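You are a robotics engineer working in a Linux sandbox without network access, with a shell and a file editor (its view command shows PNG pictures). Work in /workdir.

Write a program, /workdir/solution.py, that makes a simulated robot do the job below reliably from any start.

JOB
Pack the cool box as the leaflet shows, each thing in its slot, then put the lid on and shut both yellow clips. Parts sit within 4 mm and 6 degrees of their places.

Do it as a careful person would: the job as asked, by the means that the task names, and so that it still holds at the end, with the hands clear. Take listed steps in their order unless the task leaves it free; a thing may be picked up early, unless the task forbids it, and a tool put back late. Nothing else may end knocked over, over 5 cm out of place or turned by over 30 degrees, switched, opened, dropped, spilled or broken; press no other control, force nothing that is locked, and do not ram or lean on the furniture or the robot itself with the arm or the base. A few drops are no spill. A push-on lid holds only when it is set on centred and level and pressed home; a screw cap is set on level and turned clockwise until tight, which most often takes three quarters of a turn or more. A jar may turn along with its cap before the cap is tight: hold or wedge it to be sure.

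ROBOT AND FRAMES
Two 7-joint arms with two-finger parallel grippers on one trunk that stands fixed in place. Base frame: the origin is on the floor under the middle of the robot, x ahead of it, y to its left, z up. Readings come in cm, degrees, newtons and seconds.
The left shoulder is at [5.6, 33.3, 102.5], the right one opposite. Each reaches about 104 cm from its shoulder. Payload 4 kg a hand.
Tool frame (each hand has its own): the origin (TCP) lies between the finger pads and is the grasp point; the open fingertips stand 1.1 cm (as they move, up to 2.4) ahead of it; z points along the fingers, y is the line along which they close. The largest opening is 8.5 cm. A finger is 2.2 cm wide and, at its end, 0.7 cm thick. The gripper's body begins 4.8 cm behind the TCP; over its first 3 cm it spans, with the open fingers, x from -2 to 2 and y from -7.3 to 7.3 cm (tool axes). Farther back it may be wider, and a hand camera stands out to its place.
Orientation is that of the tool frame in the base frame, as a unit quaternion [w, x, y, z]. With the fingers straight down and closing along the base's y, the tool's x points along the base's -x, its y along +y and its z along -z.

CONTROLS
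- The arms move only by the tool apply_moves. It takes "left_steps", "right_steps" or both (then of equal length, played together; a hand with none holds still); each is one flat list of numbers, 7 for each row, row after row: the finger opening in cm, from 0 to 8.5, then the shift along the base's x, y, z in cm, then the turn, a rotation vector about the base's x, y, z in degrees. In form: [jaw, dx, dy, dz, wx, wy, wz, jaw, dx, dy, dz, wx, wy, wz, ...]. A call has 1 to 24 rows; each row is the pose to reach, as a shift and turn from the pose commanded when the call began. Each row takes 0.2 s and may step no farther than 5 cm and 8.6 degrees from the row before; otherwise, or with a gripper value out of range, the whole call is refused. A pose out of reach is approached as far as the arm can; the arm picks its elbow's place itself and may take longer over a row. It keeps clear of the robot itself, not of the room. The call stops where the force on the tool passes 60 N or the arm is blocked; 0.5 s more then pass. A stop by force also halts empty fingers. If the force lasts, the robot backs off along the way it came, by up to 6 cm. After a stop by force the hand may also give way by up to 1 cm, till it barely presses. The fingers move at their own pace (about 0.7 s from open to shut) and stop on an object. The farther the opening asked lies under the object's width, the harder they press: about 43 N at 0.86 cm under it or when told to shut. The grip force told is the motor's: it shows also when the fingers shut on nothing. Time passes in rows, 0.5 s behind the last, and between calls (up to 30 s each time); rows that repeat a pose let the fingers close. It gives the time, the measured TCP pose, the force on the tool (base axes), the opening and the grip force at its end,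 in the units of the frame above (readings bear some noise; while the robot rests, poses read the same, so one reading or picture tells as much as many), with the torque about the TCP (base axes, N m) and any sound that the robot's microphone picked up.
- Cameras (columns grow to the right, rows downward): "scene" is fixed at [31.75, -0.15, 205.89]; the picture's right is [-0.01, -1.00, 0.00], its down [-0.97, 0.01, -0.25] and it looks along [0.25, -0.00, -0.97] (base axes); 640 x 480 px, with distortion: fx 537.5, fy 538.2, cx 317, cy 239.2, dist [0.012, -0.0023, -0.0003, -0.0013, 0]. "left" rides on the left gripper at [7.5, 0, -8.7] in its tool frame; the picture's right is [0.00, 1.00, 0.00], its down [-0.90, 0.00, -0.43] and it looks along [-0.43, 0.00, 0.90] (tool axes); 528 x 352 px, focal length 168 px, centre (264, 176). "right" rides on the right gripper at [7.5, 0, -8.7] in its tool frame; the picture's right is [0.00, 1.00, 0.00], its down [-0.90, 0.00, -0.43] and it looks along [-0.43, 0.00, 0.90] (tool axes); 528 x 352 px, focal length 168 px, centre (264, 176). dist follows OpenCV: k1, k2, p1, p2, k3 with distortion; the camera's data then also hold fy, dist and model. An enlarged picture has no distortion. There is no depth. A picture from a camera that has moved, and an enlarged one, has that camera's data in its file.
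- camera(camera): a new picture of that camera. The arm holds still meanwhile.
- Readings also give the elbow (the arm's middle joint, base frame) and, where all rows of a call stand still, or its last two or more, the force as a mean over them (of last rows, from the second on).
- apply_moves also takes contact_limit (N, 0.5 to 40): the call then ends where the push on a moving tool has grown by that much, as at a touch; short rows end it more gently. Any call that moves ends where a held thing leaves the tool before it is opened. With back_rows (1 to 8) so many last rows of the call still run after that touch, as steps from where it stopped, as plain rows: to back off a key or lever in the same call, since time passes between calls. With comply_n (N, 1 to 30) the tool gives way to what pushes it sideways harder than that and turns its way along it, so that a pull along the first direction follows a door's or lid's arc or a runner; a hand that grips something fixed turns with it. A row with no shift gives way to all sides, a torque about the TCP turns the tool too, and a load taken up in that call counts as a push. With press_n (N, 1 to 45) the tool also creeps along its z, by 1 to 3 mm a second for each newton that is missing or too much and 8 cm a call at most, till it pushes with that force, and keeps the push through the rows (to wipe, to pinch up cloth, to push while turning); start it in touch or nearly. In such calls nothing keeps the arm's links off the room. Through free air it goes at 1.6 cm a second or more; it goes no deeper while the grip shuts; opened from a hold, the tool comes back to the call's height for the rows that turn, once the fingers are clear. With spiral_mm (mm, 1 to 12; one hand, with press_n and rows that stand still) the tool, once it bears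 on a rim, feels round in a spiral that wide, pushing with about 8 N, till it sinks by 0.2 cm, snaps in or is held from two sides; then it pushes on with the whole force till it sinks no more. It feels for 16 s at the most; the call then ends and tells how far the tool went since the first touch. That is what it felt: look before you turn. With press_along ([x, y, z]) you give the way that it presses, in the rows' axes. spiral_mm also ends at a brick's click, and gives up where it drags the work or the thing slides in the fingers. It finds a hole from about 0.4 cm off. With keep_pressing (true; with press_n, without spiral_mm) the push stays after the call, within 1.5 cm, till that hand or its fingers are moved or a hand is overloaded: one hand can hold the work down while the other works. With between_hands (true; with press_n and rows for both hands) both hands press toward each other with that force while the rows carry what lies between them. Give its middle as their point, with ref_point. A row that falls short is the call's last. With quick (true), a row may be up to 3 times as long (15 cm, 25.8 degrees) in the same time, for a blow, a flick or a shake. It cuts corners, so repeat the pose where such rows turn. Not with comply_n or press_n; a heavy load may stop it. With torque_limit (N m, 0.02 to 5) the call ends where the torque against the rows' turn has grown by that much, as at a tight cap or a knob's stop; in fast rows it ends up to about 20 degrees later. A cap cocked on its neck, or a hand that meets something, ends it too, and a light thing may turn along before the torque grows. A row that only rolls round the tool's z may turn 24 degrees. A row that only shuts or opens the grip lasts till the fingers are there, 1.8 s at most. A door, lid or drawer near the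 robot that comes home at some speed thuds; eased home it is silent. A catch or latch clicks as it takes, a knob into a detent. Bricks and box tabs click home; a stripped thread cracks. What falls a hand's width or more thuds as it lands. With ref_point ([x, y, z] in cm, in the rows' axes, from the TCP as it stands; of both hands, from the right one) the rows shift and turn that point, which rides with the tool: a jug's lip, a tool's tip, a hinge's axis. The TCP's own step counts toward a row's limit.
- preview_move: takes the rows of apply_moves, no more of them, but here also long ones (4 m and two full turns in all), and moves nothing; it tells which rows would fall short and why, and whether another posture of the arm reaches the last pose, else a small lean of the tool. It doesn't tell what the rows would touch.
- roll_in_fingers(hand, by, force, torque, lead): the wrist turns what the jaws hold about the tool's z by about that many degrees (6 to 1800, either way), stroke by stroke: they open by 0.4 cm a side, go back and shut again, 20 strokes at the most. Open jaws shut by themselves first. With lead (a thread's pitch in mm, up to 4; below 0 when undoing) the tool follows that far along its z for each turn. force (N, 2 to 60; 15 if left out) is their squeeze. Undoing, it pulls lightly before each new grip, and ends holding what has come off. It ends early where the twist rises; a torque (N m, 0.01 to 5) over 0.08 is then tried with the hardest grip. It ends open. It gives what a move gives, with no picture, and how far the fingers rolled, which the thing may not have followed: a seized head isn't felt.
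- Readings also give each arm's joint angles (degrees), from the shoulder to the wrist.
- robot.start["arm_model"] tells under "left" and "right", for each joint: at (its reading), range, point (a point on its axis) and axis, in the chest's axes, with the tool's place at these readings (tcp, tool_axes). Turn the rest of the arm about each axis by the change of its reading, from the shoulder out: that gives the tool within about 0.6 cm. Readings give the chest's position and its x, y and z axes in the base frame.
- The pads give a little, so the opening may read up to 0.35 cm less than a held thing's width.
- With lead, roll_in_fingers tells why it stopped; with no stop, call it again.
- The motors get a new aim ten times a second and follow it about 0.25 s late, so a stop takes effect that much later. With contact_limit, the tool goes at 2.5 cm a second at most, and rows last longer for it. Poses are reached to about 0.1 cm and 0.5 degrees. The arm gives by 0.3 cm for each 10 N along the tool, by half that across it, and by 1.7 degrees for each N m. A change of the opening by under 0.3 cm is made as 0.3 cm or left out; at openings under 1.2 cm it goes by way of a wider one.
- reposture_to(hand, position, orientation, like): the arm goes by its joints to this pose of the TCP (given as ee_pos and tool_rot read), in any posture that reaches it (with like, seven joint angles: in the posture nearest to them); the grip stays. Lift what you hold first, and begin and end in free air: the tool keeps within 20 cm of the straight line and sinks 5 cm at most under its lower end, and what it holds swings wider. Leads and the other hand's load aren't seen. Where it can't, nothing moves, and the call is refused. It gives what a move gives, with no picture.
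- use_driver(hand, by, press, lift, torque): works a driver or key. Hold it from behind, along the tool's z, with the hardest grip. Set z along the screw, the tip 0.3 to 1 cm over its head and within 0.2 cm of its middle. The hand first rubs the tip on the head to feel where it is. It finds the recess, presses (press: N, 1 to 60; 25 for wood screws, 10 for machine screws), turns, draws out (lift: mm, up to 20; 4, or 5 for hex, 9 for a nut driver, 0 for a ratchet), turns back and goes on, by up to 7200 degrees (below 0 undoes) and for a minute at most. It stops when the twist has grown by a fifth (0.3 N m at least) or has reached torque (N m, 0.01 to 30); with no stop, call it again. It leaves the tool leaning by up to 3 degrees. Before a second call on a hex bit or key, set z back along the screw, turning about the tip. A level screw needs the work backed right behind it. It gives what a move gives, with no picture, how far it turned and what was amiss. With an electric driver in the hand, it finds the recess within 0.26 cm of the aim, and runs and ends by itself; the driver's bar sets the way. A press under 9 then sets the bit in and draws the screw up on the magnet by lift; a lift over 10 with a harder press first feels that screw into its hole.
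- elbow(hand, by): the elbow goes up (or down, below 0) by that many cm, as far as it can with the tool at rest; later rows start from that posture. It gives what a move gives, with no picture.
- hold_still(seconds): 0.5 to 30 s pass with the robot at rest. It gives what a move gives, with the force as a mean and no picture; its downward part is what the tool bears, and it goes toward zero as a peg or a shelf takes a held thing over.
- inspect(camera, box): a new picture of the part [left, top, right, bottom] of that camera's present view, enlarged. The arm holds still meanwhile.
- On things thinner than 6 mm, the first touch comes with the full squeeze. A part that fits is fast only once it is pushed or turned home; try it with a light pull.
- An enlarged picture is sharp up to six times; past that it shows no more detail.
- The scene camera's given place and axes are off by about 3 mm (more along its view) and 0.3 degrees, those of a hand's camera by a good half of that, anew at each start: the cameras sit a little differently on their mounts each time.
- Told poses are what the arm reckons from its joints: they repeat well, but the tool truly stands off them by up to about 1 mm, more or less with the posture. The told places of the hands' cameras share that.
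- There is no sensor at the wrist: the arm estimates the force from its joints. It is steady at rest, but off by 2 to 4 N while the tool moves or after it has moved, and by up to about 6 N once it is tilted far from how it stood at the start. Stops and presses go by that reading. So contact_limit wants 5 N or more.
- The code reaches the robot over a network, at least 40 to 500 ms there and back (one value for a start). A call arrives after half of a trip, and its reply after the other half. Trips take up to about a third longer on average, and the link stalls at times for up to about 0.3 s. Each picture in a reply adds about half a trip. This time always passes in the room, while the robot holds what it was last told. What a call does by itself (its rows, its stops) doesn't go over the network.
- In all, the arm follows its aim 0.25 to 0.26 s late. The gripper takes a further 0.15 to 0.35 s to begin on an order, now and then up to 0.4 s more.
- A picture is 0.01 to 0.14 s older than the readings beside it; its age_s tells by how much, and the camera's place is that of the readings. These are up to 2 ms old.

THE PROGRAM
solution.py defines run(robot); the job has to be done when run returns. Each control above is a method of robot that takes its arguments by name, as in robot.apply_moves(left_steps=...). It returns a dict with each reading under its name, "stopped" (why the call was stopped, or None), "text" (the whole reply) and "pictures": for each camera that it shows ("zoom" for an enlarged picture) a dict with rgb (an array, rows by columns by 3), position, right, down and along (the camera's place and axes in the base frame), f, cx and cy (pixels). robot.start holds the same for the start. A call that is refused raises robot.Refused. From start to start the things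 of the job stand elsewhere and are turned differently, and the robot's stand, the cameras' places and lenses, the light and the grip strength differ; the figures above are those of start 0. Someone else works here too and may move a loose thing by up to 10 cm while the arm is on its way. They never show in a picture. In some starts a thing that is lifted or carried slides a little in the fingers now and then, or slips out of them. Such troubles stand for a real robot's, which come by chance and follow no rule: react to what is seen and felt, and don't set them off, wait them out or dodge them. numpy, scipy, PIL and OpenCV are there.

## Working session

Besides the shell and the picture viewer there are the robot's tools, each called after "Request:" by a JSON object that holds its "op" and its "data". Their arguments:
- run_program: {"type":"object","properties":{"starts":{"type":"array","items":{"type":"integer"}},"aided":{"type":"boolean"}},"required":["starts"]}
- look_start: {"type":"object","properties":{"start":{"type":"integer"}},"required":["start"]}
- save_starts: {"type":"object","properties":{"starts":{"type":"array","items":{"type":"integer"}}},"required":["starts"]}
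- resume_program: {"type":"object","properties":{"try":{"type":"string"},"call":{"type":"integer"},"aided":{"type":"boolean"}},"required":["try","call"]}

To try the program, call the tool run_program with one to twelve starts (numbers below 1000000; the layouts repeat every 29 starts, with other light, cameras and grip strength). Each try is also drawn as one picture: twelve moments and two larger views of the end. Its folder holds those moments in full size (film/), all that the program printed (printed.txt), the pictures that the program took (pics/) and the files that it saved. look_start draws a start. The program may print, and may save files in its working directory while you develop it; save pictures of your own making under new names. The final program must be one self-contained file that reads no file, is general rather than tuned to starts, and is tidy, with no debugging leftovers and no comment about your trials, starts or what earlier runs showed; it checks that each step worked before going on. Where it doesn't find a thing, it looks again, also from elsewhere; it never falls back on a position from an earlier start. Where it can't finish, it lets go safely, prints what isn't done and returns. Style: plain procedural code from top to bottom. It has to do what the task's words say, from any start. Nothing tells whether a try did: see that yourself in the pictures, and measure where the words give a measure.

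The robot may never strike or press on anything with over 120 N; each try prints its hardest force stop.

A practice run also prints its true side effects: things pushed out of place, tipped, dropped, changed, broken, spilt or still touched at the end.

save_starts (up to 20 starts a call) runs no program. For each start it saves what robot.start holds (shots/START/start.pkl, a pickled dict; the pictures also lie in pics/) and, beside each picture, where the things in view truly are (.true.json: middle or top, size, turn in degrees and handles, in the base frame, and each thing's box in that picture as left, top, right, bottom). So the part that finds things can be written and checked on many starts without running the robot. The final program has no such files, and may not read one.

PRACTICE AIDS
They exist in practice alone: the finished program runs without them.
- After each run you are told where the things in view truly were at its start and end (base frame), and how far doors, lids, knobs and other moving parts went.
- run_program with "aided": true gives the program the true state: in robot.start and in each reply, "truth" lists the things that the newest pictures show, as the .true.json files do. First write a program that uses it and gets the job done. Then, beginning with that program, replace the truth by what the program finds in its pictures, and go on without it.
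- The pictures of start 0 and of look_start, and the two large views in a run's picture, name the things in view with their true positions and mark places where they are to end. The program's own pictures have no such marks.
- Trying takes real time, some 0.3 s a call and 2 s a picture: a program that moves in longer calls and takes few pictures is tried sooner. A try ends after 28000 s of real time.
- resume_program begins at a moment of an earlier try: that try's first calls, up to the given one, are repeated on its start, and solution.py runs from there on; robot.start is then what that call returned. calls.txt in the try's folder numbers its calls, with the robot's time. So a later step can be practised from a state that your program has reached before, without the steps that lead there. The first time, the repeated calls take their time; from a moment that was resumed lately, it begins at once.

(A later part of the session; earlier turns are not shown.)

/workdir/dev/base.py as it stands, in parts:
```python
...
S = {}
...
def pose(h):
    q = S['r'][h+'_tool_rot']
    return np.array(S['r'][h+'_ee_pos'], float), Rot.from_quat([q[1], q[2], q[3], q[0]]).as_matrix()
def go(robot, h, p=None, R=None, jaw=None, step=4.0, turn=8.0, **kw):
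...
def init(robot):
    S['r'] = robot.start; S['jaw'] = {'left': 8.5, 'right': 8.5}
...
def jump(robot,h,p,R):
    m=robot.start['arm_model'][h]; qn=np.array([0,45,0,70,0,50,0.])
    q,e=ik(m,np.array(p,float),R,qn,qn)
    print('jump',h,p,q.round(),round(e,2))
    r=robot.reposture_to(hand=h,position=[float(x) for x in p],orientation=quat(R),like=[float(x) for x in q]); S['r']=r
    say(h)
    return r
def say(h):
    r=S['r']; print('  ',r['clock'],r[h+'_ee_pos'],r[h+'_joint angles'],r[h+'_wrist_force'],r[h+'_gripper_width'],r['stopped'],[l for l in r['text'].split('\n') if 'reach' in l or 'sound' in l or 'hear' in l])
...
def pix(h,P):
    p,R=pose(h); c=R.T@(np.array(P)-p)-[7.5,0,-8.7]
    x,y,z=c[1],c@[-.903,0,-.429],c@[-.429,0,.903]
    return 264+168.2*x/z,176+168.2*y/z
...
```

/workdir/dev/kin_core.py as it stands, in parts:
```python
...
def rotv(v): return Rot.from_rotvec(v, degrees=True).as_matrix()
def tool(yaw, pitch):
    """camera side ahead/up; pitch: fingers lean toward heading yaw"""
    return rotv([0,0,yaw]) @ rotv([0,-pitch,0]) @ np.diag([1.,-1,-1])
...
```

Request:
{"op": "run_program", "data": {"starts": [0], "aided": true}}

```text
start 0: the program ran to its end; ended at 41 s after 22 calls; force stops 0; side effects: none; picture: runs/008_start0/film.png
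truly, at the start (base frame, cm): cool box middle [70.1, -5.1, 81.0], turned -100.0 degrees; ice pack middle [83.6, 20.7, 79.5], turned -106.0 degrees; ice pack middle [67.5, 47.8, 79.5], turned -87.0 degrees; ice pack middle [63.7, 29.0, 79.5], turned -5.0 degrees; tortelloni pack middle [75.3, 28.6, 79.5], turned -92.0 degrees; tortelloni pack middle [78.1, 37.2, 79.5], turned -93.0 degrees; basil pesto jar middle [57.1, 19.6, 78.0], turned -84.0 degrees; tomato pesto jar middle [55.5, 29.6, 78.0], turned -109.0 degrees; basil pesto jar middle [54.2, 41.4, 78.0], turned -63.0 degrees; temperature logger middle [60.5, 42.1, 78.4], turned -165.0 degrees; cool box lid middle [70.0, -41.5, 77.2], turned 0.0 degrees; cool box right clip middle [67.0, -23.0, 84.6], turned to 115.0 degrees (shut 0.0, open 115.0)
truly, at the end (base frame, cm): cool box middle [70.1, -5.1, 81.0], turned -100.0 degrees; ice pack middle [83.6, 20.7, 79.5], turned -106.0 degrees; ice pack middle [67.5, 47.8, 79.5], turned -87.0 degrees; ice pack middle [63.7, 29.0, 79.5], turned -5.0 degrees; tortelloni pack middle [75.3, 28.6, 79.5], turned -92.0 degrees; tortelloni pack middle [78.1, 37.2, 79.5], turned -93.0 degrees; basil pesto jar middle [57.1, 19.6, 78.0], turned -84.0 degrees; tomato pesto jar middle [55.5, 29.6, 78.0], turned -109.0 degrees; basil pesto jar middle [54.2, 41.4, 78.0], turned -63.0 degrees; temperature logger middle [60.5, 42.1, 78.4], turned -165.0 degrees; cool box lid middle [70.0, -41.5, 77.2], turned 0.0 degrees; cool box right clip middle [67.0, -23.0, 84.6], turned to 115.0 degrees (shut 0.0, open 115.0)
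truly, parts that move: cool box right clip turns from 0 (shut) to 115 (open) degrees: 115 at the start, 115 to 115 on the way, 115 at the end; cool box left clip turns from 0 (shut) to 115 (open) degrees: 115 at the start, 115 to 115 on the way, 115 at the end
e now lies on the row's line, as far along as the tool got
g 0.3
   21.1 [47.33, -24.0, 76.41] [3.0, 40.9, -13.4, 110.5, 17.7, 30.6, 61.5] [-0.6, -1.1, -0.3] 2.16 stopped in row 4 (right hand): the force on the tool changed by as much as was asked; the commanded pose now lies on the row's line, as far along as the tool got []
   22.9 [46.73, -24.01, 76.95] [2.9, 39.9, -13.6, 111.5, 17.5, 30.7, 61.3] [-0.9, -0.4, 0.2] 2.16 None []
STOP stopped in row 6 (right hand): the force on the tool changed by as much as was asked; the commanded pose now lies on the row's line, as far along as the tool got
g 0.75
   24.8 [46.77, -23.92, 75.89] [3.5, 41.2, -13.0, 111.7, 18.1, 29.1, 60.7] [-1.2, -0.9, 1.0] 2.16 stopped in row 6 (right hand): the force on the tool changed by as much as was asked; the commanded pose now lies on the row's line, as far along as the tool got []
   26.8 [46.49, -23.97, 76.98] [3.0, 39.7, -13.7, 111.9, 17.7, 30.5, 61.0] [-1.4, -1.2, -0.9] 2.16 None []
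STOP stopped in row 6 (right hand): the force on the tool changed by as much as was asked; the commanded pose now lies on the row's line, as far along as the tool got
g 1.1
   28.7 [46.5, -24.0, 75.85] [3.5, 41.1, -13.0, 112.3, 18.3, 28.7, 60.5] [-0.3, -2.4, 0.8] 2.16 stopped in row 6 (right hand): the force on the tool changed by as much as was asked; the commanded pose now lies on the row's line, as far along as the tool got []
   30.5 [46.06, -23.89, 76.96] [3.2, 39.4, -13.7, 112.7, 17.8, 29.9, 60.6] [-0.7, -2.1, -0.4] 2.16 None []
STOP stopped in row 17 (right hand): the force on the tool changed by as much as was asked; the commanded pose now lies on the row's line, as far along as the tool got
g 1.5
   34.7 [46.0, -24.02, 72.58] [5.1, 44.9, -10.7, 113.7, 20.0, 23.1, 58.7] [-1.3, -1.4, 0.4] 2.16 stopped in row 17 (right hand): the force on the tool changed by as much as was asked; the commanded pose now lies on the row's line, as far along as the tool got []
   36.7 [45.56, -24.01, 76.88] [3.0, 39.2, -13.8, 113.7, 18.3, 29.3, 60.0] [0.5, -1.6, -0.5] 2.16 None []
STOP stopped in row 17 (right hand): the force on the tool changed by as much as was asked; the commanded pose now lies on the row's line, as far along as the tool got
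g 2.0
   40.9 [45.53, -23.99, 72.36] [5.3, 45.0, -10.6, 114.6, 20.6, 22.3, 57.9] [-1.3, -2.1, 1.4] 2.16 stopped in row 17 (right hand): the force on the tool changed by as much as was asked; the commanded pose now lies on the row's line, as far along as the tool got []
```

```bash
cd /workdir; head -40 runs/008_start0/printed.txt | cut -c1-260
```

```text
jump right [42, -25, 100] [ -3.  12. -19. 102.   4.  66.  73.] 0.0
   4.2 [41.99, -25.02, 99.96] [-4.1, 12.3, -20.2, 102.5, 5.0, 65.9, 72.5] [0.1, -2.2, 0.7] 8.53 None []
   6.2 [52.01, -23.97, 80.04] [1.4, 40.7, -14.7, 99.8, 14.3, 41.7, 66.4] [-0.7, -0.4, 0.3] 2.16 None []
STOP stopped in row 15 (right hand): the force on the tool changed by as much as was asked; the commanded pose now lies on the row's line, as far along as the tool got
   9.9 [52.05, -23.99, 76.45] [2.2, 44.5, -13.4, 101.0, 15.7, 36.6, 65.3] [-0.7, -0.5, 0.4] 2.16 stopped in row 15 (right hand): the force on the tool changed by as much as was asked; the commanded pose now lies on the row's line, as far along as the tool got 
clock: 9.9
left_ee_pos: [26.22, 61.04, 111.04]
left_tool_rot: [0.0, 0.005, 1.0, -0.001]
left_wrist_force: [1.6, -1.3, -1.3]
left_wrist_torque: [0.29, 0.21, 0.01]
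left_gripper_width: 8.53
left_grip_force: 0.1
left_joint angles: [-55.1, 4.5, -0.7, 90.0, 0.1, 85.6, -125.1]
left_elbow: [7.41, 35.99, 144.4]
right_ee_pos: [52.05, -23.99, 76.45]
right_tool_rot: [-0.001, 0.708, 0.706, -0.001]
right_wrist_force: [-0.7, -0.5, 0.4]
right_wrist_torque: [0.17, -0.04, -0.02]
right_gripper_width: 2.16
right_grip_force: 0.0
right_joint angles: [2.2, 44.5, -13.4, 101.0, 15.7, 36.6, 65.3]
right_elbow: [35.39, -32.4, 132.61]
right joints allow a turn about the tool's z of: [310.0, -150.0]
chest position: [0.0, -0.01, 102.5]
chest axes: [[1.0, 0.0, 0.0], [0.0, 1.0, 0.0], [0.0, 0.0, 1.0]]
stopped in row 15 (right hand): the force on the tool changed by as much as was asked; the commanded pose now lies on the row's line, as far along as the tool got
   13.1 [42.02, -23.99, 76.02] [5.5, 37.8, -11.6, 120.5, 18.0, 23.4, 58.6] [-1.1, -0.2, 0.3] 2.16 None []
STOP stopped in row 19 (right hand): the force on the tool changed by as much as was asked; the commanded pose now lies on the row's line, as far along as the tool got
   17.7 [47.56, -24.08, 75.96] [3.0, 41.8, -13.3, 109.7, 17.6, 31.0, 61.7] [-3.2, -0.5, 0.5] 2.19 stopped in row 19 (right hand): the force on the tool changed by as much as was asked; the commanded pose now lies on the row's line, as far along as the tool got
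   19.5 [47.28, -24.03, 77.0] [2.8, 40.2, -13.7, 110.4, 17.4, 31.4, 61.7] [-0.7, -0.9, -1.2] 2.16 None []
STOP stopped in row 4 (right hand): the force on the tool changed by as much as was asked; the commanded pose now lies on the row's line, as far along as the tool got
g 0.3
   21.1 [47.33, -24.0, 76.41] [3.0, 40.9, -13.4, 110.5, 17.7, 30.6, 61.5] [-0.6, -1.1, -0.3] 2.16 stopped in row 4 (right hand): the force on the tool changed by as much as was asked; the commanded pose now lies on the row's line, as far along as the tool got 
   22.9 [46.73, -24.01, 76.95] [2.9, 39.9, -13.6, 111.5, 17.5, 30.7, 61.3] [-0.9, -0.4, 0.2] 2.16 None []
STOP stopped in row 6 (right hand): the force on the tool changed by as much as was asked; the commanded pose now lies on the row's line, as far along as the tool got
g 0.75
   24.8 [46.77, -23.92, 75.89] [3.5, 41.2, -13.0, 111.7, 18.1, 29.1, 60.7] [-1.2, -0.9, 1.0] 2.16 stopped in row 6 (right hand): the force on the tool changed by as much as was asked; the commanded pose now lies on the row's line, as far along as the tool got 
   26.8 [46.49, -23.97, 76.98] [3.0, 39.7, -13.7, 111.9, 17.7, 30.5, 61.0] [-1.4, -1.2, -0.9] 2.16 None []
STOP stopped in row 6 (right hand): the force on the tool changed by as much as was asked; the commanded pose now lies on the row's line, as far along as the tool got
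g 1.1
```

```bash
cd /workdir; python3 - <<'E'
import pickle,numpy as np
from scipy.spatial.transform import Rotation as Rot
for k in range(15):
    s=pickle.load(open(f'shots/{k}/start.pkl','rb'))
    o=[]
    for h in('left','right'):
        p=s['pictures'][h]; q=s[h+'_tool_rot']; R=Rot.from_quat([q[1],q[2],q[3],q[0]]).as_matrix()
        o+= [p['f'],p['cx'],p['cy'],p['rgb'].shape,(R.T@(p['position']-s[h+'_ee_pos'])).round(2),(R.T@p['along']).round(3),'dist' in p]
    print(k,*o, s['pictures']['scene']['dist'][:2], s['pictures']['scene']['rgb'].shape)
E
cat dev/kin_core.py dev/base.py > solution.py; cat >> solution.py <<'E'
T={}
N=[0]
def truth(r):
    T['t']=r['truth'] if isinstance(r['truth'],list) else r['truth']['things']
    return T['t']
def tip(w): return np.sqrt(5.75**2-(3.7-(8.54-w)/2)**2)-3.3
def snap(robot,h,tag,box=None):
    r=robot.camera(camera=h) if box is None else robot.inspect(camera=h,box=box)
    p=r['pictures'][h if box is None else 'zoom']; p['truth']=truth(r); p['tool']={k:pose(k) for k in('left','right')}; p['jaw']=S['r']['left_gripper_width']
    N[0]+=1; pickle.dump(p,open(f'{N[0]:03d}_{tag}.pkl','wb'))
    return p['truth']
def fine(robot,h,p,R,**kw):
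    r=go(robot,h,p,R,**kw)
    for _ in range(2):
        if r['stopped'] or np.linalg.norm(pose(h)[0]-p)<0.05: break
        r=go(robot,h,p,R)
    return r
def jaw(robot,h,w):
    S['jaw'][h]=w
    S['r']=robot.apply_moves(**{h+'_steps':[w,0,0,0,0,0,0]*5})
def near(tr,name,c):
    l=[t for t in tr if t['name']==name]
    return min(l,key=lambda t:np.linalg.norm(np.array(t['centre'][:2])-c[:2])) if l else None
Z=np.array([0,0,1.])
def run(robot):
    init(robot); h='left'
    jump(robot,'right',[40,-45,112],tool(0,20))
    jump(robot,h,[38,52,112],tool(20,20))
    tr=snap(robot,'scene','scene')
    box=near(tr,'cool box',np.array([70,0]))
    def pick(name): return sorted([t for t in tr if t['name']==name],key=lambda t:t['centre'][1])
    b=pick('basil pesto jar'); ice=pick('ice pack'); to=pick('tortelloni pack')
    jobs=[(b[0],(8.5,-9.15),-30,50,5.2,8,1.7,0),(pick('tomato pesto jar')[0],(8.5,-2.15),-15,45,5.2,8,1.7,0),(b[1],(8.5,4.85),-15,45,5.2,8,1.7,0),(pick('temperature logger')[0],(8.5,10.5),0,30,1.6,8.8,1.3,1.9)]
    jobs+=[(t,(-3.45,v),0,pi,2.2,11,1.7,g) for t,v,pi,g in zip(ice,(-10.85,0,10.85),(40,35,35),(0.9,0,0.7))]+[(t,(-3.45,v),0,35,5.5,11,1.7,0) for t,v in zip(to,(-5.42,5.42))]
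    for k,(p,y) in enumerate([([60,28,112],0),([72,38,108],0),([66,-2,106],-10)]):
        go(robot,h,p,tool(y,35)); snap(robot,h,'survey')
    for t,(u,v),rel,pi,W,H,D,gap in jobs:
        name=t['name']; print('==',name,t['centre'])
        for it in range(3):
            c=np.array(t['centre']); hd=-25 if 'jar' in name else (t['yaw']+90+100)%180-100
            if hd>60: hd-=180
            R=tool(hd,pi); f=rotv([0,0,hd])[:,0]
            off=(H/2-D)*Z+0.35*f-tip(W)*R[:,2]
            g=c+off
            go(robot,h,[g[0],g[1],max(pose(h)[0][2],96)],R,jaw=min(8.5,W+1.6)); fine(robot,h,np.array([g[0],g[1],91]),R); say(h)
            t2=near(snap(robot,h,'hover'),name,c)
            if t2 is None: t2=near(snap(robot,'scene','again'),name,c)
            if np.linalg.norm(np.array(t2['centre'])-c)<0.15: break
            print('MOVED',t['centre'],t2['centre'],t['yaw'],t2['yaw']); t=t2
        fine(robot,h,g,R,contact_limit=8,step=0.5); say(h)
        jaw(robot,h,W-1.2); say(h); print('grip',S['r']['left_grip_force'])
        def inhand(tag):
            o=near(snap(robot,h,tag,[132,70,396,246]),name,pose(h)[0]); p,Rt=pose(h)
            print('   INHAND',tag,o and (Rt.T@(np.array(o['centre'])-p)).round(2),o and (o['yaw'],o['tilt']),S['r']['left_gripper_width'],S['r']['left_wrist_force'])
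        inhand('grip')
        up=90-74
        go(robot,h,g+up*Z,R,step=2); say(h); inhand('lift')
        if S['r']['stopped'] or S['r']['left_gripper_width']<W-0.6: print('LOST'); snap(robot,'scene','lost'); return
        psi=box['yaw']+90; Rb=rotv([0,0,psi]); B=lambda u,v,z: np.array(box['centre'][:2]+[0])+Rb@[u,v,z]
        R2=tool(psi+rel,pi); off2=rotv([0,0,psi+rel-hd])@off
        e=B(min(u,2)+0.6,v if 'tort' in name else np.clip(v,-4,9),90+H/2)+off2
        go(robot,h,e,R2,step=3); say(h); snap(robot,h,'entry'); inhand('entry')
        if S['r']['stopped'] or S['r']['left_gripper_width']<W-0.6: print('LOST'); snap(robot,'scene','lost'); return
        b2=near(T['t'],'cool box',c)
        if b2['centre']!=box['centre']: print('BOX MOVED',box['centre'],b2['centre']); box=b2; psi=box['yaw']+90; Rb=rotv([0,0,psi]); R2=tool(psi+rel,pi); off2=rotv([0,0,psi+rel-hd])@off
        zl=84.5 if u>0 else 81.3
        go(robot,h,B(min(u,2)+0.6,v if 'tort' in name else np.clip(v,-4,9),zl+H/2)+off2,R2,step=0.5,contact_limit=8); say(h)
        fine(robot,h,B(u+(0.15 if u<0 else -0.1),v,zl+H/2)+off2,R2,step=1); say(h); snap(robot,h,'low')
        go(robot,h,B(u,v,75.5+gap+H/2)+off2,R2,step=0.5,contact_limit=8); say(h); print('  bottom',(pose(h)[0]-off2)[2]-H/2)
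        inhand('down')
        jaw(robot,h,W+0.4); say(h)
        p=pose(h)[0]; go(robot,h,p+5*Z-2*R2[:,2],step=1); go(robot,h,B(0,np.clip(v,-2,9),100),step=3)
        o=near(snap(robot,h,'after'),name,B(u,v,0)); print('  PLACED',o and ((Rb.T@(np.array(o['centre'])-B(0,0,0))).round(2),o['yaw']-box['yaw'],o['tilt']), near(T['t'],'cool box',c)['centre'])
    go(robot,h,[45,35,110]); snap(robot,'scene','end')
E
```

```text
0 168.2 264.0 176.0 (352, 528, 3) [ 7.55 -0.02 -8.62] [-0.43   0.002  0.903] False 168.2 264.0 176.0 (352, 528, 3) [ 7.41 -0.05 -8.78] [-0.428  0.     0.904] False [ 0.012  -0.0023] (480, 640, 3)
1 168.2 264.0 176.0 (352, 528, 3) [ 7.47  0.   -8.64] [-0.432 -0.     0.902] False 168.2 264.0 176.0 (352, 528, 3) [ 7.56  0.06 -8.76] [-0.431  0.001  0.902] False [ 0.012  -0.0023] (480, 640, 3)
2 168.2 264.0 176.0 (352, 528, 3) [ 7.45 -0.   -8.66] [-0.429 -0.001  0.903] False 168.2 264.0 176.0 (352, 528, 3) [ 7.51  0.09 -8.76] [-0.429 -0.001  0.903] False [ 0.012  -0.0023] (480, 640, 3)
3 168.2 264.0 176.0 (352, 528, 3) [ 7.53  0.02 -8.68] [-0.428 -0.002  0.904] False 168.2 264.0 176.0 (352, 528, 3) [ 7.54 -0.09 -8.75] [-0.429 -0.001  0.903] False [ 0.012  -0.0023] (480, 640, 3)
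4 168.2 264.0 176.0 (352, 528, 3) [ 7.47 -0.03 -8.63] [-0.43   0.     0.903] False 168.2 264.0 176.0 (352, 528, 3) [ 7.48  0.08 -8.77] [-0.43  -0.     0.903] False [ 0.012  -0.0023] (480, 640, 3)
5 168.2 264.0 176.0 (352, 528, 3) [ 7.49 -0.02 -8.67] [-0.43  -0.     0.903] False 168.2 264.0 176.0 (352, 528, 3) [ 7.46  0.1  -8.73] [-0.431 -0.001  0.902] False [ 0.012  -0.0023] (480, 640, 3)
6 168.2 264.0 176.0 (352, 528, 3) [ 7.56 -0.02 -8.65] [-0.429  0.001  0.903] False 168.2 264.0 176.0 (352, 528, 3) [ 7.44 -0.06 -8.75] [-0.428 -0.     0.904] False [ 0.012  -0.0023] (480, 640, 3)
7 168.2 264.0 176.0 (352, 528, 3) [ 7.45  0.06 -8.66] [-0.429 -0.     0.903] False 168.2 264.0 176.0 (352, 528, 3) [ 7.6   0.01 -8.77] [-0.43  -0.     0.903] False [ 0.012  -0.0023] (480, 640, 3)
8 168.2 264.0 176.0 (352, 528, 3) [ 7.52 -0.01 -8.65] [-0.429  0.001  0.904] False 168.2 264.0 176.0 (352, 528, 3) [ 7.41 -0.   -8.77] [-0.428  0.001  0.904] False [ 0.012  -0.0023] (480, 640, 3)
9 168.2 264.0 176.0 (352, 528, 3) [ 7.49  0.06 -8.66] [-0.429 -0.001  0.903] False 168.2 264.0 176.0 (352, 528, 3) [ 7.59 -0.03 -8.77] [-0.43   0.     0.903] False [ 0.012  -0.0023] (480, 640, 3)
10 168.2 264.0 176.0 (352, 528, 3) [ 7.46 -0.02 -8.67] [-0.43   0.001  0.903] False 168.2 264.0 176.0 (352, 528, 3) [ 7.5   0.11 -8.79] [-0.43   0.002  0.903] False [ 0.012  -0.0023] (480, 640, 3)
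11 168.2 264.0 176.0 (352, 528, 3) [ 7.54 -0.01 -8.62] [-0.43  -0.001  0.903] False 168.2 264.0 176.0 (352, 528, 3) [ 7.41  0.01 -8.78] [-0.429  0.001  0.903] False [ 0.012  -0.0023] (480, 640, 3)
12 168.2 264.0 176.0 (352, 528, 3) [ 7.49 -0.05 -8.67] [-0.432 -0.001  0.902] False 168.2 264.0 176.0 (352, 528, 3) [ 7.4   0.01 -8.77] [-0.431 -0.     0.903] False [ 0.012  -0.0023] (480, 640, 3)
13 168.2 264.0 176.0 (352, 528, 3) [ 7.49  0.   -8.65] [-0.431 -0.001  0.902] False 168.2 264.0 176.0 (352, 528, 3) [ 7.6   0.04 -8.77] [-0.432 -0.002  0.902] False [ 0.012  -0.0023] (480, 640, 3)
14 168.2 264.0 176.0 (352, 528, 3) [ 7.5  -0.06 -8.67] [-0.432  0.002  0.902] False 168.2 264.0 176.0 (352, 528, 3) [ 7.47  0.09 -8.76] [-0.431  0.002  0.902] False [ 0.012  -0.0023] (480, 640, 3)
```

Request:
{"op": "run_program", "data": {"starts": [0], "aided": true}}

```text
start 0: the program ran to its end; ended at 307 s after 191 calls; force stops 0; side effects: cool pasta1 is still touched; picture: runs/009_start0/film.png
truly, at the start (base frame, cm): cool box middle [70.1, -5.1, 81.0], turned -100.0 degrees; ice pack middle [83.6, 20.7, 79.5], turned -106.0 degrees; ice pack middle [67.5, 47.8, 79.5], turned -87.0 degrees; ice pack middle [63.7, 29.0, 79.5], turned -5.0 degrees; tortelloni pack middle [75.3, 28.6, 79.5], turned -92.0 degrees; tortelloni pack middle [78.1, 37.2, 79.5], turned -93.0 degrees; basil pesto jar middle [57.1, 19.6, 78.0], turned -84.0 degrees; tomato pesto jar middle [55.5, 29.6, 78.0], turned -109.0 degrees; basil pesto jar middle [54.2, 41.4, 78.0], turned -63.0 degrees; temperature logger middle [60.5, 42.1, 78.4], turned -165.0 degrees; cool box lid middle [70.0, -41.5, 77.2], turned 0.0 degrees; cool box right clip middle [67.0, -23.0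, 84.6], turned to 115.0 degrees (shut 0.0, open 115.0)
truly, at the end (base frame, cm): cool box middle [70.1, -5.1, 81.0], turned -100.0 degrees; ice pack middle [64.8, -15.3, 81.3], turned -100.0 degrees; ice pack middle [68.7, 6.1, 81.3], turned -100.0 degrees; ice pack middle [66.7, -4.4, 84.9], turned 80.0 degrees; tortelloni pack middle [75.4, 28.8, 95.2], turned -167.0 degrees; tortelloni pack middle [78.1, 37.2, 79.5], turned -93.0 degrees; basil pesto jar middle [77.0, -15.6, 79.8], turned -99.0 degrees; tomato pesto jar middle [78.3, -8.6, 79.8], turned -109.0 degrees; basil pesto jar middle [79.5, -1.7, 79.8], turned -64.0 degrees; temperature logger middle [80.5, 3.8, 80.2], turned -100.0 degrees; cool box lid middle [70.0, -41.5, 77.2], turned 0.0 degrees; cool box left clip middle [73.2, 12.7, 84.6], turned to 115.0 degrees (shut 0.0, open 115.0); cool box right clip middle [67.0, -23.0, 84.6], turned to 115.0 degrees (shut 0.0, open 115.0)
truly, parts that move: cool box right clip turns from 0 (shut) to 115 (open) degrees: 115 at the start, 115 to 115 on the way, 115 at the end; cool box left clip turns from 0 (shut) to 115 (open) degrees: 115 at the start, 115 to 115 on the way, 115 at the end
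.0, 1) 2.19 [2.6, -1.8, -4.5]
   250.7 [65.81, -4.33, 91.02] [61.5, 46.9, 41.3, 82.5, -26.8, 28.0, -9.1] [1.8, -0.2, -0.4] 2.65 None []
  PLACED (array([-3.47,  0.1 , 84.9 ]), 180.0, 2) [70.1, -5.1, 81.0]
== ice pack [67.5, 47.8, 79.5]
   261.1 [66.44, 47.75, 91.01] [-10.5, 31.9, 11.0, 102.9, -53.9, 17.8, 62.9] [1.4, -0.5, -0.7] 3.83 None []
   264.5 [66.48, 47.78, 85.27] [-19.8, 38.1, -2.7, 104.7, -63.8, 7.5, 76.5] [2.4, -1.2, -0.7] 3.83 None []
   266.9 [66.48, 47.74, 85.28] [-19.8, 38.1, -2.8, 104.7, -63.7, 7.6, 76.6] [2.2, -1.9, 0.2] 2.19 None []
grip 42.9
   INHAND grip [-2.47 -0.09  5.33] (-87.0, 1) 2.19 [2.2, -1.9, 0.2]
   269.7 [66.41, 47.79, 101.3] [0.8, 24.8, 27.2, 94.0, -38.5, 35.1, 44.3] [1.2, -0.2, -4.9] 2.19 None []
   INHAND lift [-2.41 -0.04  5.39] (-87.0, 1) 2.19 [1.2, -0.2, -4.9]
   273.8 [67.85, 4.36, 101.31] [52.4, 34.7, 39.1, 81.6, -21.8, 36.5, -1.4] [1.9, -1.4, -4.2] 2.19 None []
   INHAND entry [-2.46 -0.07  5.37] (-101.0, 1) 2.19 [1.9, -1.4, -4.2]
   278.7 [67.81, 4.54, 92.58] [50.5, 40.2, 34.8, 88.9, -26.8, 24.1, 2.2] [1.9, 0.4, -4.7] 2.19 None []
   281.8 [67.69, 6.27, 92.52] [48.3, 38.9, 33.2, 90.8, -26.8, 22.9, 4.4] [1.0, 0.0, -3.7] 2.19 None []
STOP stopped in row 6 (left hand): the force on the tool changed by as much as was asked; the commanded pose now lies on the row's line, as far along as the tool got
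   284.1 [67.64, 6.3, 90.89] [47.4, 39.8, 31.3, 92.3, -27.4, 19.7, 5.0] [0.4, -0.6, -3.3] 2.19 stopped in row 6 (left hand): the force on the tool changed by as much as was asked; the commanded pose now lies on the row's line, as far along as the tool got []
  bottom 79.60312885064103
   INHAND down [-2.47 -0.07  5.35] (-100.0, 1) 2.19 [0.4, -0.6, -3.3]
   286.3 [67.64, 6.31, 90.91] [47.3, 39.8, 31.3, 92.3, -27.5, 19.7, 5.1] [1.7, 0.0, -0.4] 2.65 None []
  PLACED (array([-3.32, 10.79, 81.3 ]), 0.0, 0) [70.1, -5.1, 81.0]
== tortelloni pack [75.3, 28.6, 79.5]
   295.7 [74.56, 28.59, 91.02] [16.8, 39.0, 20.7, 90.3, -35.6, 19.9, 27.8] [1.6, -1.3, -0.8] 7.07 None []
   301.1 [74.43, 28.59, 84.94] [11.6, 43.8, 12.2, 93.0, -37.7, 10.6, 31.9] [1.1, -0.3, 0.0] 7.07 None []
   303.4 [74.43, 28.56, 85.09] [11.5, 43.6, 12.0, 93.1, -37.8, 10.6, 31.9] [0.4, -3.1, 2.6] 4.83 None []
grip 22.4
   INHAND grip [-2.51 -0.08  5.07] (-92.0, 90) 4.83 [0.4, -3.1, 2.6]
   306.1 [74.49, 28.69, 100.83] [23.1, 33.4, 31.7, 82.1, -30.1, 36.0, 20.1] [1.5, -1.9, -4.5] 4.83 None []
   INHAND lift [-2.47 -0.14  5.14] (-168.0, 90) 4.83 [1.5, -1.9, -4.5]
LOST
```

```bash
cd /workdir; sed -e 's/stopped in row \([0-9]*\) (left hand): the force on the tool changed by as much as was asked; the commanded pose now lies on the row.s line, as far along as the tool got/TOUCH\1/' runs/009_start0/printed.txt | grep -v ^STOP | cut -c1-220
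```

```text
jump right [40, -45, 112] [-10.  -7.  15. 103.  -7.  66.  27.] 0.0
   6.6 [40.05, -45.05, 112.06] [-12.4, -7.3, 12.8, 102.7, -7.4, 66.3, 27.5] [-2.5, -1.2, 0.3] 8.53 None []
jump left [38, 52, 112] [-15.  -7.  17. 102.  -3.  65.  13.] 0.0
   14.4 [38.05, 52.02, 112.0] [-17.1, -6.6, 15.8, 102.2, -3.0, 64.7, 13.9] [1.5, -0.7, -0.3] 8.53 None []
== basil pesto jar [57.1, 19.6, 78.0]
   31.4 [55.95, 20.12, 91.06] [-32.2, 37.0, -52.1, 133.7, -20.1, -29.7, 46.5] [0.9, 0.9, 0.4] 6.83 None []
   38.0 [55.99, 20.2, 81.68] [-26.8, 56.0, -46.1, 136.0, -12.3, -48.7, 48.8] [1.2, 0.0, 0.2] 6.83 None []
   40.3 [55.96, 20.11, 81.69] [-26.7, 56.0, -46.1, 136.1, -12.4, -48.8, 48.8] [1.6, -0.2, 0.1] 5.08 None []
grip 42.7
   INHAND grip [-2.05 -0.1   3.3 ] (-83.0, 0) 5.08 [1.6, -0.2, 0.1]
   42.9 [55.95, 20.11, 97.59] [-37.6, 24.2, -55.3, 128.9, -23.7, -13.5, 44.3] [0.4, -0.4, -3.3] 5.08 None []
   INHAND lift [-2.04 -0.12  3.31] (-84.0, 0) 5.08 [0.4, -0.4, -3.3]
   46.2 [71.0, -8.62, 97.57] [26.8, 40.7, -3.9, 82.2, -39.6, 10.1, 48.0] [-0.2, -0.2, -3.4] 5.08 None []
   INHAND entry [-2.04 -0.13  3.28] (-99.0, 0) 5.08 [-0.2, -0.2, -3.4]
   49.7 [71.04, -8.77, 92.2] [22.1, 45.9, -12.8, 84.7, -38.6, 1.2, 51.3] [0.8, 0.2, -2.7] 5.08 None []
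   53.8 [75.86, -14.72, 92.11] [34.9, 53.3, 6.0, 66.6, -44.0, 13.9, 45.0] [-0.3, -0.5, -1.4] 5.08 None []
   58.5 [75.94, -14.84, 83.49] [27.6, 61.3, -9.0, 68.0, -41.9, 2.1, 53.1] [1.1, -2.9, 1.7] 5.08 None []
  bottom 75.85316904404867
   INHAND down [-2.04 -0.19  3.31] (-99.0, 0) 5.08 [1.1, -2.9, 1.7]
   61.1 [75.94, -14.84, 83.5] [27.6, 61.3, -9.0, 68.0, -41.9, 2.0, 53.1] [0.5, -1.4, -0.1] 5.64 None []
  PLACED (array([ 8.6 , -9.04, 79.8 ]), 1.0, 0) [70.1, -5.1, 81.0]
== tomato pesto jar [55.5, 29.6, 78.0]
   71.6 [54.49, 30.05, 91.0] [-58.2, 42.1, -67.1, 131.2, -46.8, -18.1, 87.6] [1.0, 1.0, 0.1] 6.83 None []
   78.2 [54.47, 29.98, 81.7] [-53.9, 63.1, -63.3, 134.5, -30.9, -36.5, 85.1] [0.3, -0.8, -0.5] 6.83 None []
   80.5 [54.45, 29.95, 81.72] [-53.9, 63.1, -63.3, 134.5, -30.9, -36.4, 85.2] [0.2, -1.0, -0.2] 5.13 None []
grip 42.3
   INHAND grip [-1.79 -0.18  3.47] (-109.0, 0) 5.13 [0.2, -1.0, -0.2]
   83.3 [54.48, 30.19, 97.86] [-59.5, 22.6, -59.4, 125.8, -51.1, 4.9, 83.5] [1.1, 0.2, -3.8] 5.13 None []
   INHAND lift [-1.82 -0.12  3.5 ] (-109.0, 0) 5.13 [1.1, 0.2, -3.8]
   87.2 [71.28, -7.29, 97.71] [54.9, 44.2, 38.1, 78.9, -48.3, 23.2, 26.9] [1.3, 0.3, -1.8] 5.13 None []
   INHAND entry [-1.89 -0.18  3.5 ] (-109.0, 0) 5.13 [1.3, 0.3, -1.8]
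   90.8 [71.29, -7.11, 92.21] [50.8, 46.8, 30.1, 82.3, -53.7, 14.9, 34.5] [0.6, -0.1, -3.4] 5.13 None []
   94.9 [76.96, -8.24, 92.3] [47.9, 53.7, 34.3, 68.3, -51.3, 23.6, 28.2] [-0.1, -0.5, -3.3] 5.13 None []
   99.7 [77.13, -8.22, 83.56] [43.4, 59.4, 23.9, 70.8, -59.0, 12.2, 39.6] [-1.2, -0.6, 2.8] 5.13 None []
  bottom 75.78940190506434
   INHAND down [-1.8  -0.16  3.52] (-109.0, 0) 5.13 [-1.2, -0.6, 2.8]
   102.9 [77.11, -8.23, 83.56] [43.5, 59.3, 23.9, 70.9, -59.0, 12.0, 39.7] [0.5, -0.2, 0.1] 5.64 None []
  PLACED (array([ 8.68, -2.02, 79.8 ]), -9.0, 0) [70.1, -5.1, 81.0]
== basil pesto jar [54.2, 41.4, 78.0]
   114.7 [53.13, 41.83, 90.97] [-19.2, 25.5, 18.8, 127.2, -90.6, 45.2, 138.3] [0.6, -0.5, 0.5] 6.83 None []
   121.3 [53.2, 41.78, 81.76] [-20.4, 41.3, 18.1, 130.0, -108.9, 51.7, 160.8] [0.5, -0.3, 0.2] 6.83 None []
   123.7 [53.11, 41.79, 81.8] [-20.1, 41.0, 18.3, 130.3, -109.4, 51.4, 161.3] [1.0, 0.0, 0.8] 5.13 None []
grip 41.7
   INHAND grip [-1.86 -0.09  3.51] (-63.0, 0) 5.13 [1.0, 0.0, 0.8]
   126.3 [53.15, 41.9, 97.74] [-16.9, 16.5, 21.0, 122.0, -74.6, 46.2, 117.9] [0.8, -0.7, -1.9] 5.13 None []
   INHAND lift [-1.85 -0.15  3.58] (-63.0, 1) 5.13 [0.8, -0.7, -1.9]
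   130.5 [72.56, -0.29, 97.74] [46.4, 40.1, 33.1, 84.9, -57.3, 21.2, 43.9] [1.7, -0.2, -3.4] 5.13 None []
   INHAND entry [-1.72 -0.06  3.58] (-63.0, 1) 5.13 [1.7, -0.2, -3.4]
   134.2 [72.47, -0.32, 92.33] [39.9, 42.7, 21.6, 87.6, -62.9, 12.6, 52.9] [0.9, -0.6, -1.7] 5.13 None []
   137.9 [78.25, -1.3, 92.28] [40.2, 50.2, 29.1, 74.1, -58.3, 21.7, 43.0] [0.8, 0.0, -1.6] 5.13 None []
   142.7 [78.28, -1.31, 83.56] [30.5, 55.5, 9.8, 76.8, -66.4, 6.4, 60.7] [-0.5, 0.7, 2.3] 5.13 None []
  bottom 75.78940190506434
   INHAND down [-1.77 -0.17  3.55] (-64.0, 0) 5.13 [-0.5, 0.7, 2.3]
   145.8 [78.28, -1.32, 83.56] [30.5, 55.5, 9.8, 76.8, -66.3, 6.4, 60.6] [0.4, 1.0, 0.6] 5.59 None []
  PLACED (array([ 8.67,  4.98, 79.8 ]), 36.0, 0) [70.1, -5.1, 81.0]
== temperature logger [60.5, 42.1, 78.4]
   155.0 [60.25, 42.92, 91.03] [-17.5, 43.3, 16.4, 76.9, -41.6, 75.1, 121.7] [-0.3, -1.0, 1.0] 3.21 None []
   159.1 [60.25, 42.93, 83.62] [-18.8, 49.1, 13.9, 80.6, -43.6, 67.0, 127.2] [0.0, -1.5, 0.5] 3.21 None []
   161.4 [60.25, 42.93, 83.67] [-18.7, 48.9, 13.9, 80.8, -43.8, 66.8, 126.9] [0.0, -1.6, 0.8] 1.59 None []
grip 42.8
   INHAND grip [-1.88 -0.03  5.  ] (-165.0, 0) 1.59 [0.0, -1.6, 0.8]
   164.0 [60.23, 42.94, 99.62] [-18.1, 38.5, 16.0, 69.0, -38.4, 85.0, 114.0] [0.1, -0.4, -0.8] 1.59 None []
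   INHAND lift [-1.82 -0.05  4.97] (-165.0, 0) 1.59 [0.1, -0.4, -0.8]
   167.8 [73.39, 3.47, 99.6] [47.2, 46.3, 44.8, 63.1, -32.4, 51.6, 2.8] [1.9, 0.2, -0.1] 1.59 None []
   INHAND entry [-1.65 -0.12  5.05] (-100.0, 1) 1.59 [1.9, 0.2, -0.1]
   171.3 [73.41, 3.45, 94.09] [46.8, 48.6, 41.8, 68.6, -34.1, 43.7, 5.0] [1.3, -0.8, 0.2] 1.59 None []
   173.4 [79.33, 3.97, 94.14] [39.9, 55.7, 42.6, 52.9, -36.6, 51.6, 4.2] [0.2, -1.4, -0.8] 1.59 None []
   177.4 [79.39, 3.92, 86.96] [40.0, 59.6, 39.5, 58.0, -38.1, 42.8, 5.8] [0.7, -0.5, -0.7] 1.59 None []
  bottom 77.34222307234833
   INHAND down [-1.69 -0.18  5.1 ] (-99.0, 1) 1.59 [0.7, -0.5, -0.7]
   179.8 [79.39, 3.91, 87.01] [40.3, 59.8, 39.9, 57.6, -37.7, 43.2, 5.3] [2.1, -1.1, 0.5] 2.0 None []
  PLACED (array([ 8.7 , 10.57, 80.2 ]), 0.0, 0) [70.1, -5.1, 81.0]
== ice pack [83.6, 20.7, 79.5]
   188.9 [82.43, 21.0, 91.0] [17.5, 48.2, 21.6, 74.4, -51.1, 27.2, 47.4] [0.9, 0.6, -0.5] 3.81 None []
   192.3 [82.45, 21.08, 85.16] [13.1, 52.1, 12.9, 77.1, -55.1, 18.4, 55.4] [0.9, -0.2, -0.2] 3.81 None []
   194.6 [82.45, 21.03, 85.2] [13.4, 52.1, 13.2, 77.2, -55.2, 18.2, 54.9] [0.1, -1.2, -0.2] 2.19 None []
grip 42.3
   INHAND grip [-2.77 -0.12  5.12] (-106.0, 1) 2.19 [0.1, -1.2, -0.2]
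   197.3 [82.45, 21.02, 101.05] [21.1, 42.9, 29.9, 67.1, -43.6, 39.8, 36.5] [2.1, -0.3, -4.1] 2.19 None []
   INHAND lift [-2.73 -0.08  5.08] (-106.0, 1) 2.19 [2.1, -0.3, -4.1]
   200.8 [65.42, -8.35, 101.28] [71.8, 45.7, 56.7, 75.0, -30.8, 38.5, -10.3] [0.9, -1.1, -2.6] 2.19 None []
   INHAND entry [-2.77 -0.07  5.24] (-100.0, 1) 2.19 [0.9, -1.1, -2.6]
   205.7 [65.43, -8.34, 92.41] [69.7, 50.5, 50.1, 81.3, -34.1, 27.1, -8.5] [0.9, -0.1, -2.9] 2.19 None []
   209.6 [63.85, -14.94, 92.47] [74.8, 56.4, 55.7, 72.3, -34.5, 34.7, -16.8] [1.7, 0.1, -4.4] 2.19 None []
   212.7 [63.59, -15.01, 87.56] [74.1, 59.2, 52.2, 75.3, -36.3, 28.4, -16.5] [1.7, 0.0, -4.3] 2.19 None []
  bottom 76.40194249557058
   INHAND down [-2.77 -0.06  5.2 ] (-100.0, 1) 2.19 [1.7, 0.0, -4.3]
   214.9 [63.56, -15.01, 87.58] [74.2, 59.2, 52.3, 75.3, -36.2, 28.5, -16.5] [1.4, -0.2, 0.5] 2.65 None []
  PLACED (array([ -3.45, -10.97,  81.3 ]), 0.0, 0) [70.1, -5.1, 81.0]
== ice pack [63.7, 29.0, 79.5]
   226.3 [63.76, 30.09, 91.01] [-29.3, 55.6, -35.4, 62.6, -6.3, 74.8, 102.7] [-0.4, -1.8, 0.4] 3.83 None []
   230.4 [63.78, 30.02, 85.31] [-29.3, 59.4, -34.5, 66.1, -5.3, 68.1, 105.0] [0.6, -1.8, 1.1] 3.83 None []
   232.7 [63.79, 30.02, 85.32] [-29.3, 59.4, -34.5, 66.1, -5.3, 68.0, 105.0] [-0.5, -2.1, -0.2] 2.19 None []
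grip 42.4
   INHAND grip [-2.51 -0.07  5.35] (-5.0, 0) 2.19 [-0.5, -2.1, -0.2]
   235.3 [63.69, 30.04, 101.36] [-28.1, 49.9, -36.4, 53.4, -7.6, 87.2, 97.1] [1.0, -2.1, -4.1] 2.19 None []
   INHAND lift [-2.57  0.02  5.35] (-5.0, 1) 2.19 [1.0, -2.1, -4.1]
   239.5 [66.37, -4.31, 101.21] [62.1, 41.6, 46.5, 72.7, -24.1, 43.3, -9.6] [0.9, -0.1, -3.8] 2.19 None []
   INHAND entry [-2.37 -0.03  5.43] (80.0, 1) 2.19 [0.9, -0.1, -3.8]
   245.2 [66.2, -4.53, 92.57] [61.3, 46.2, 41.9, 80.5, -26.6, 30.6, -8.4] [1.4, 0.0, -3.9] 2.19 None []
   246.2 [65.85, -4.31, 92.59] [62.1, 45.9, 42.5, 81.7, -26.5, 29.7, -9.1] [1.9, 0.2, -2.9] 2.19 None []
   248.4 [65.75, -4.31, 91.03] [61.2, 46.7, 40.8, 82.5, -27.0, 28.1, -8.7] [2.6, -1.8, -4.5] 2.19 TOUCH6 []
  bottom 79.74312885064103
   INHAND down [-2.4  -0.13  5.44] (81.0, 1) 2.19 [2.6, -1.8, -4.5]
   250.7 [65.81, -4.33, 91.02] [61.5, 46.9, 41.3, 82.5, -26.8, 28.0, -9.1] [1.8, -0.2, -0.4] 2.65 None []
  PLACED (array([-3.47,  0.1 , 84.9 ]), 180.0, 2) [70.1, -5.1, 81.0]
== ice pack [67.5, 47.8, 79.5]
   261.1 [66.44, 47.75, 91.01] [-10.5, 31.9, 11.0, 102.9, -53.9, 17.8, 62.9] [1.4, -0.5, -0.7] 3.83 None []
   264.5 [66.48, 47.78, 85.27] [-19.8, 38.1, -2.7, 104.7, -63.8, 7.5, 76.5] [2.4, -1.2, -0.7] 3.83 None []
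   266.9 [66.48, 47.74, 85.28] [-19.8, 38.1, -2.8, 104.7, -63.7, 7.6, 76.6] [2.2, -1.9, 0.2] 2.19 None []
grip 42.9
   INHAND grip [-2.47 -0.09  5.33] (-87.0, 1) 2.19 [2.2, -1.9, 0.2]
   269.7 [66.41, 47.79, 101.3] [0.8, 24.8, 27.2, 94.0, -38.5, 35.1, 44.3] [1.2, -0.2, -4.9] 2.19 None []
   INHAND lift [-2.41 -0.04  5.39] (-87.0, 1) 2.19 [1.2, -0.2, -4.9]
   273.8 [67.85, 4.36, 101.31] [52.4, 34.7, 39.1, 81.6, -21.8, 36.5, -1.4] [1.9, -1.4, -4.2] 2.19 None []
   INHAND entry [-2.46 -0.07  5.37] (-101.0, 1) 2.19 [1.9, -1.4, -4.2]
   278.7 [67.81, 4.54, 92.58] [50.5, 40.2, 34.8, 88.9, -26.8, 24.1, 2.2] [1.9, 0.4, -4.7] 2.19 None []
   281.8 [67.69, 6.27, 92.52] [48.3, 38.9, 33.2, 90.8, -26.8, 22.9, 4.4] [1.0, 0.0, -3.7] 2.19 None []
   284.1 [67.64, 6.3, 90.89] [47.4, 39.8, 31.3, 92.3, -27.4, 19.7, 5.0] [0.4, -0.6, -3.3] 2.19 TOUCH6 []
  bottom 79.60312885064103
   INHAND down [-2.47 -0.07  5.35] (-100.0, 1) 2.19 [0.4, -0.6, -3.3]
   286.3 [67.64, 6.31, 90.91] [47.3, 39.8, 31.3, 92.3, -27.5, 19.7, 5.1] [1.7, 0.0, -0.4] 2.65 None []
  PLACED (array([-3.32, 10.79, 81.3 ]), 0.0, 0) [70.1, -5.1, 81.0]
== tortelloni pack [75.3, 28.6, 79.5]
   295.7 [74.56, 28.59, 91.02] [16.8, 39.0, 20.7, 90.3, -35.6, 19.9, 27.8] [1.6, -1.3, -0.8] 7.07 None []
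   301.1 [74.43, 28.59, 84.94] [11.6, 43.8, 12.2, 93.0, -37.7, 10.6, 31.9] [1.1, -0.3, 0.0] 7.07 None []
   303.4 [74.43, 28.56, 85.09] [11.5, 43.6, 12.0, 93.1, -37.8, 10.6, 31.9] [0.4, -3.1, 2.6] 4.83 None []
grip 22.4
   INHAND grip [-2.51 -0.08  5.07] (-92.0, 90) 4.83 [0.4, -3.1, 2.6]
   306.1 [74.49, 28.69, 100.83] [23.1, 33.4, 31.7, 82.1, -30.1, 36.0, 20.1] [1.5, -1.9, -4.5] 4.83 None []
   INHAND lift [-2.47 -0.14  5.14] (-168.0, 90) 4.83 [1.5, -1.9, -4.5]
LOST
```

View /workdir/runs/009_start0/film.png

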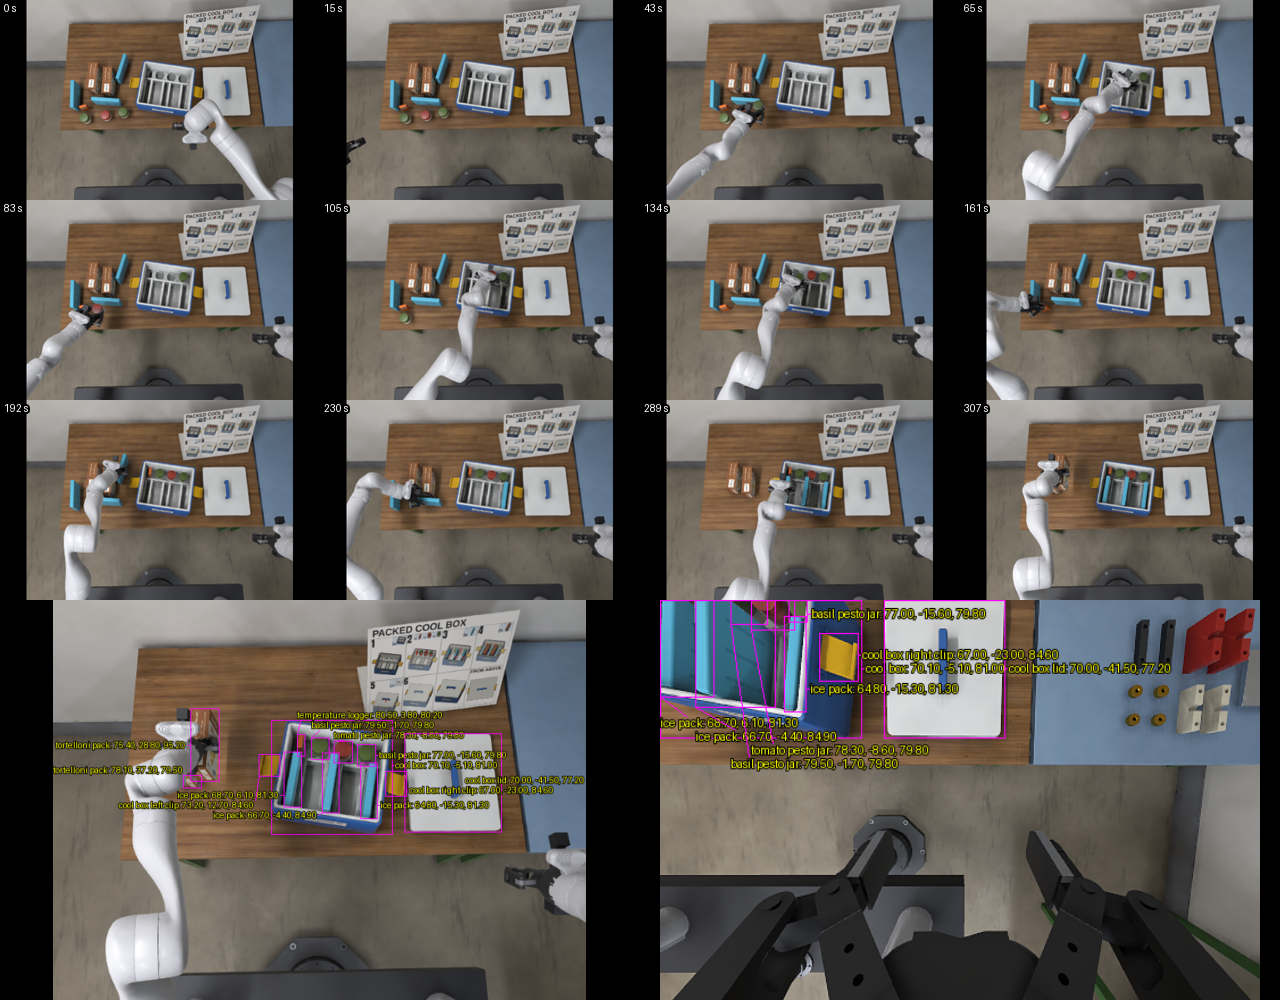

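```bash
cd /workdir; cp solution.py dev/aided1.py; cat dev/kin_core.py dev/base.py > solution.py; cat >> solution.py <<'E'
N=[0]
def snap(robot,h,tag,box=None):
    r=robot.camera(camera=h) if box is None else robot.inspect(camera=h,box=[int(x) for x in box])
    p=r['pictures'][h if box is None else 'zoom']; p['truth']=r['truth']; p['tool']={k:pose(k) for k in('left','right')}; p['jaw']=S['r']['left_gripper_width']; p['hand']=h
    N[0]+=1; pickle.dump(p,open(f'{N[0]:03d}_{tag}.pkl','wb'))
    t=r['truth']; return t if isinstance(t,list) else t['things']
def at(h,P,w):
    u,v=pix(h,P); hh=w*2/3
    u=np.clip(u,w/2,528-w/2); v=np.clip(v,hh/2,352-hh/2)
    return [u-w/2,v-hh/2,u+w/2,v+hh/2]
def run(robot):
    init(robot); h='left'
    jump(robot,'right',[40,-45,112],tool(0,20))
    jump(robot,h,[38,52,112],tool(20,20))
    tr=snap(robot,'scene','scene')
    box=[t for t in tr if t['name']=='cool box'][0]; psi=box['yaw']+90
    B=lambda u,v,z: np.array(box['centre'][:2]+[0])+rotv([0,0,psi])@[u,v,z]
    go(robot,h,[60,28,112],tool(0,35))
    for p,y,pi in [(B(0,0,104),0,35),(B(-6,4,100),0,25),(B(2,0,99),-40,45),(B(-3,8,104),-75,25),(B(-8,-4,100),20,50),(B(0,-6,98),-20,55),(B(-8,8,110),-20,15)]:
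        go(robot,h,p,tool(psi+y,pi)); say(h); snap(robot,h,'full'); snap(robot,h,'mid',at(h,B(0,0,86),330))
    go(robot,h,B(0,0,100),tool(psi,35)); snap(robot,h,'fingers',[174,130,354,250])
    for u,v in [(2,10.9),(2,5.4),(2,0),(2,-5.4),(2,-10.9),(-11,0),(7.5,10.5),(7.5,4.85),(7.5,-2.15)]:
        go(robot,h,B(u-1.1,v,91),tool(psi,35)); say(h); snap(robot,h,'close',at(h,B(u+1,v,79.5),90))
    go(robot,h,B(-5,0,100),tool(psi,35))
    go(robot,h,[50,28,112],tool(0,35))
    h='right'
    go(robot,h,[55,-25,108],tool(0,30))
    for p,y,pi in [(B(0,0,104),0,35),(B(-6,-4,100),0,25),(B(2,0,99),40,45),(B(-3,-8,104),75,25),(B(-8,4,100),-10,50)]:
        go(robot,h,p,tool(psi+y,pi)); say(h); snap(robot,h,'full'); snap(robot,h,'mid',at(h,B(0,0,86),330))
    go(robot,h,B(0,0,100),tool(psi,35)); snap(robot,h,'fingers',[174,130,354,250])
E
```

```text
(no output)
```

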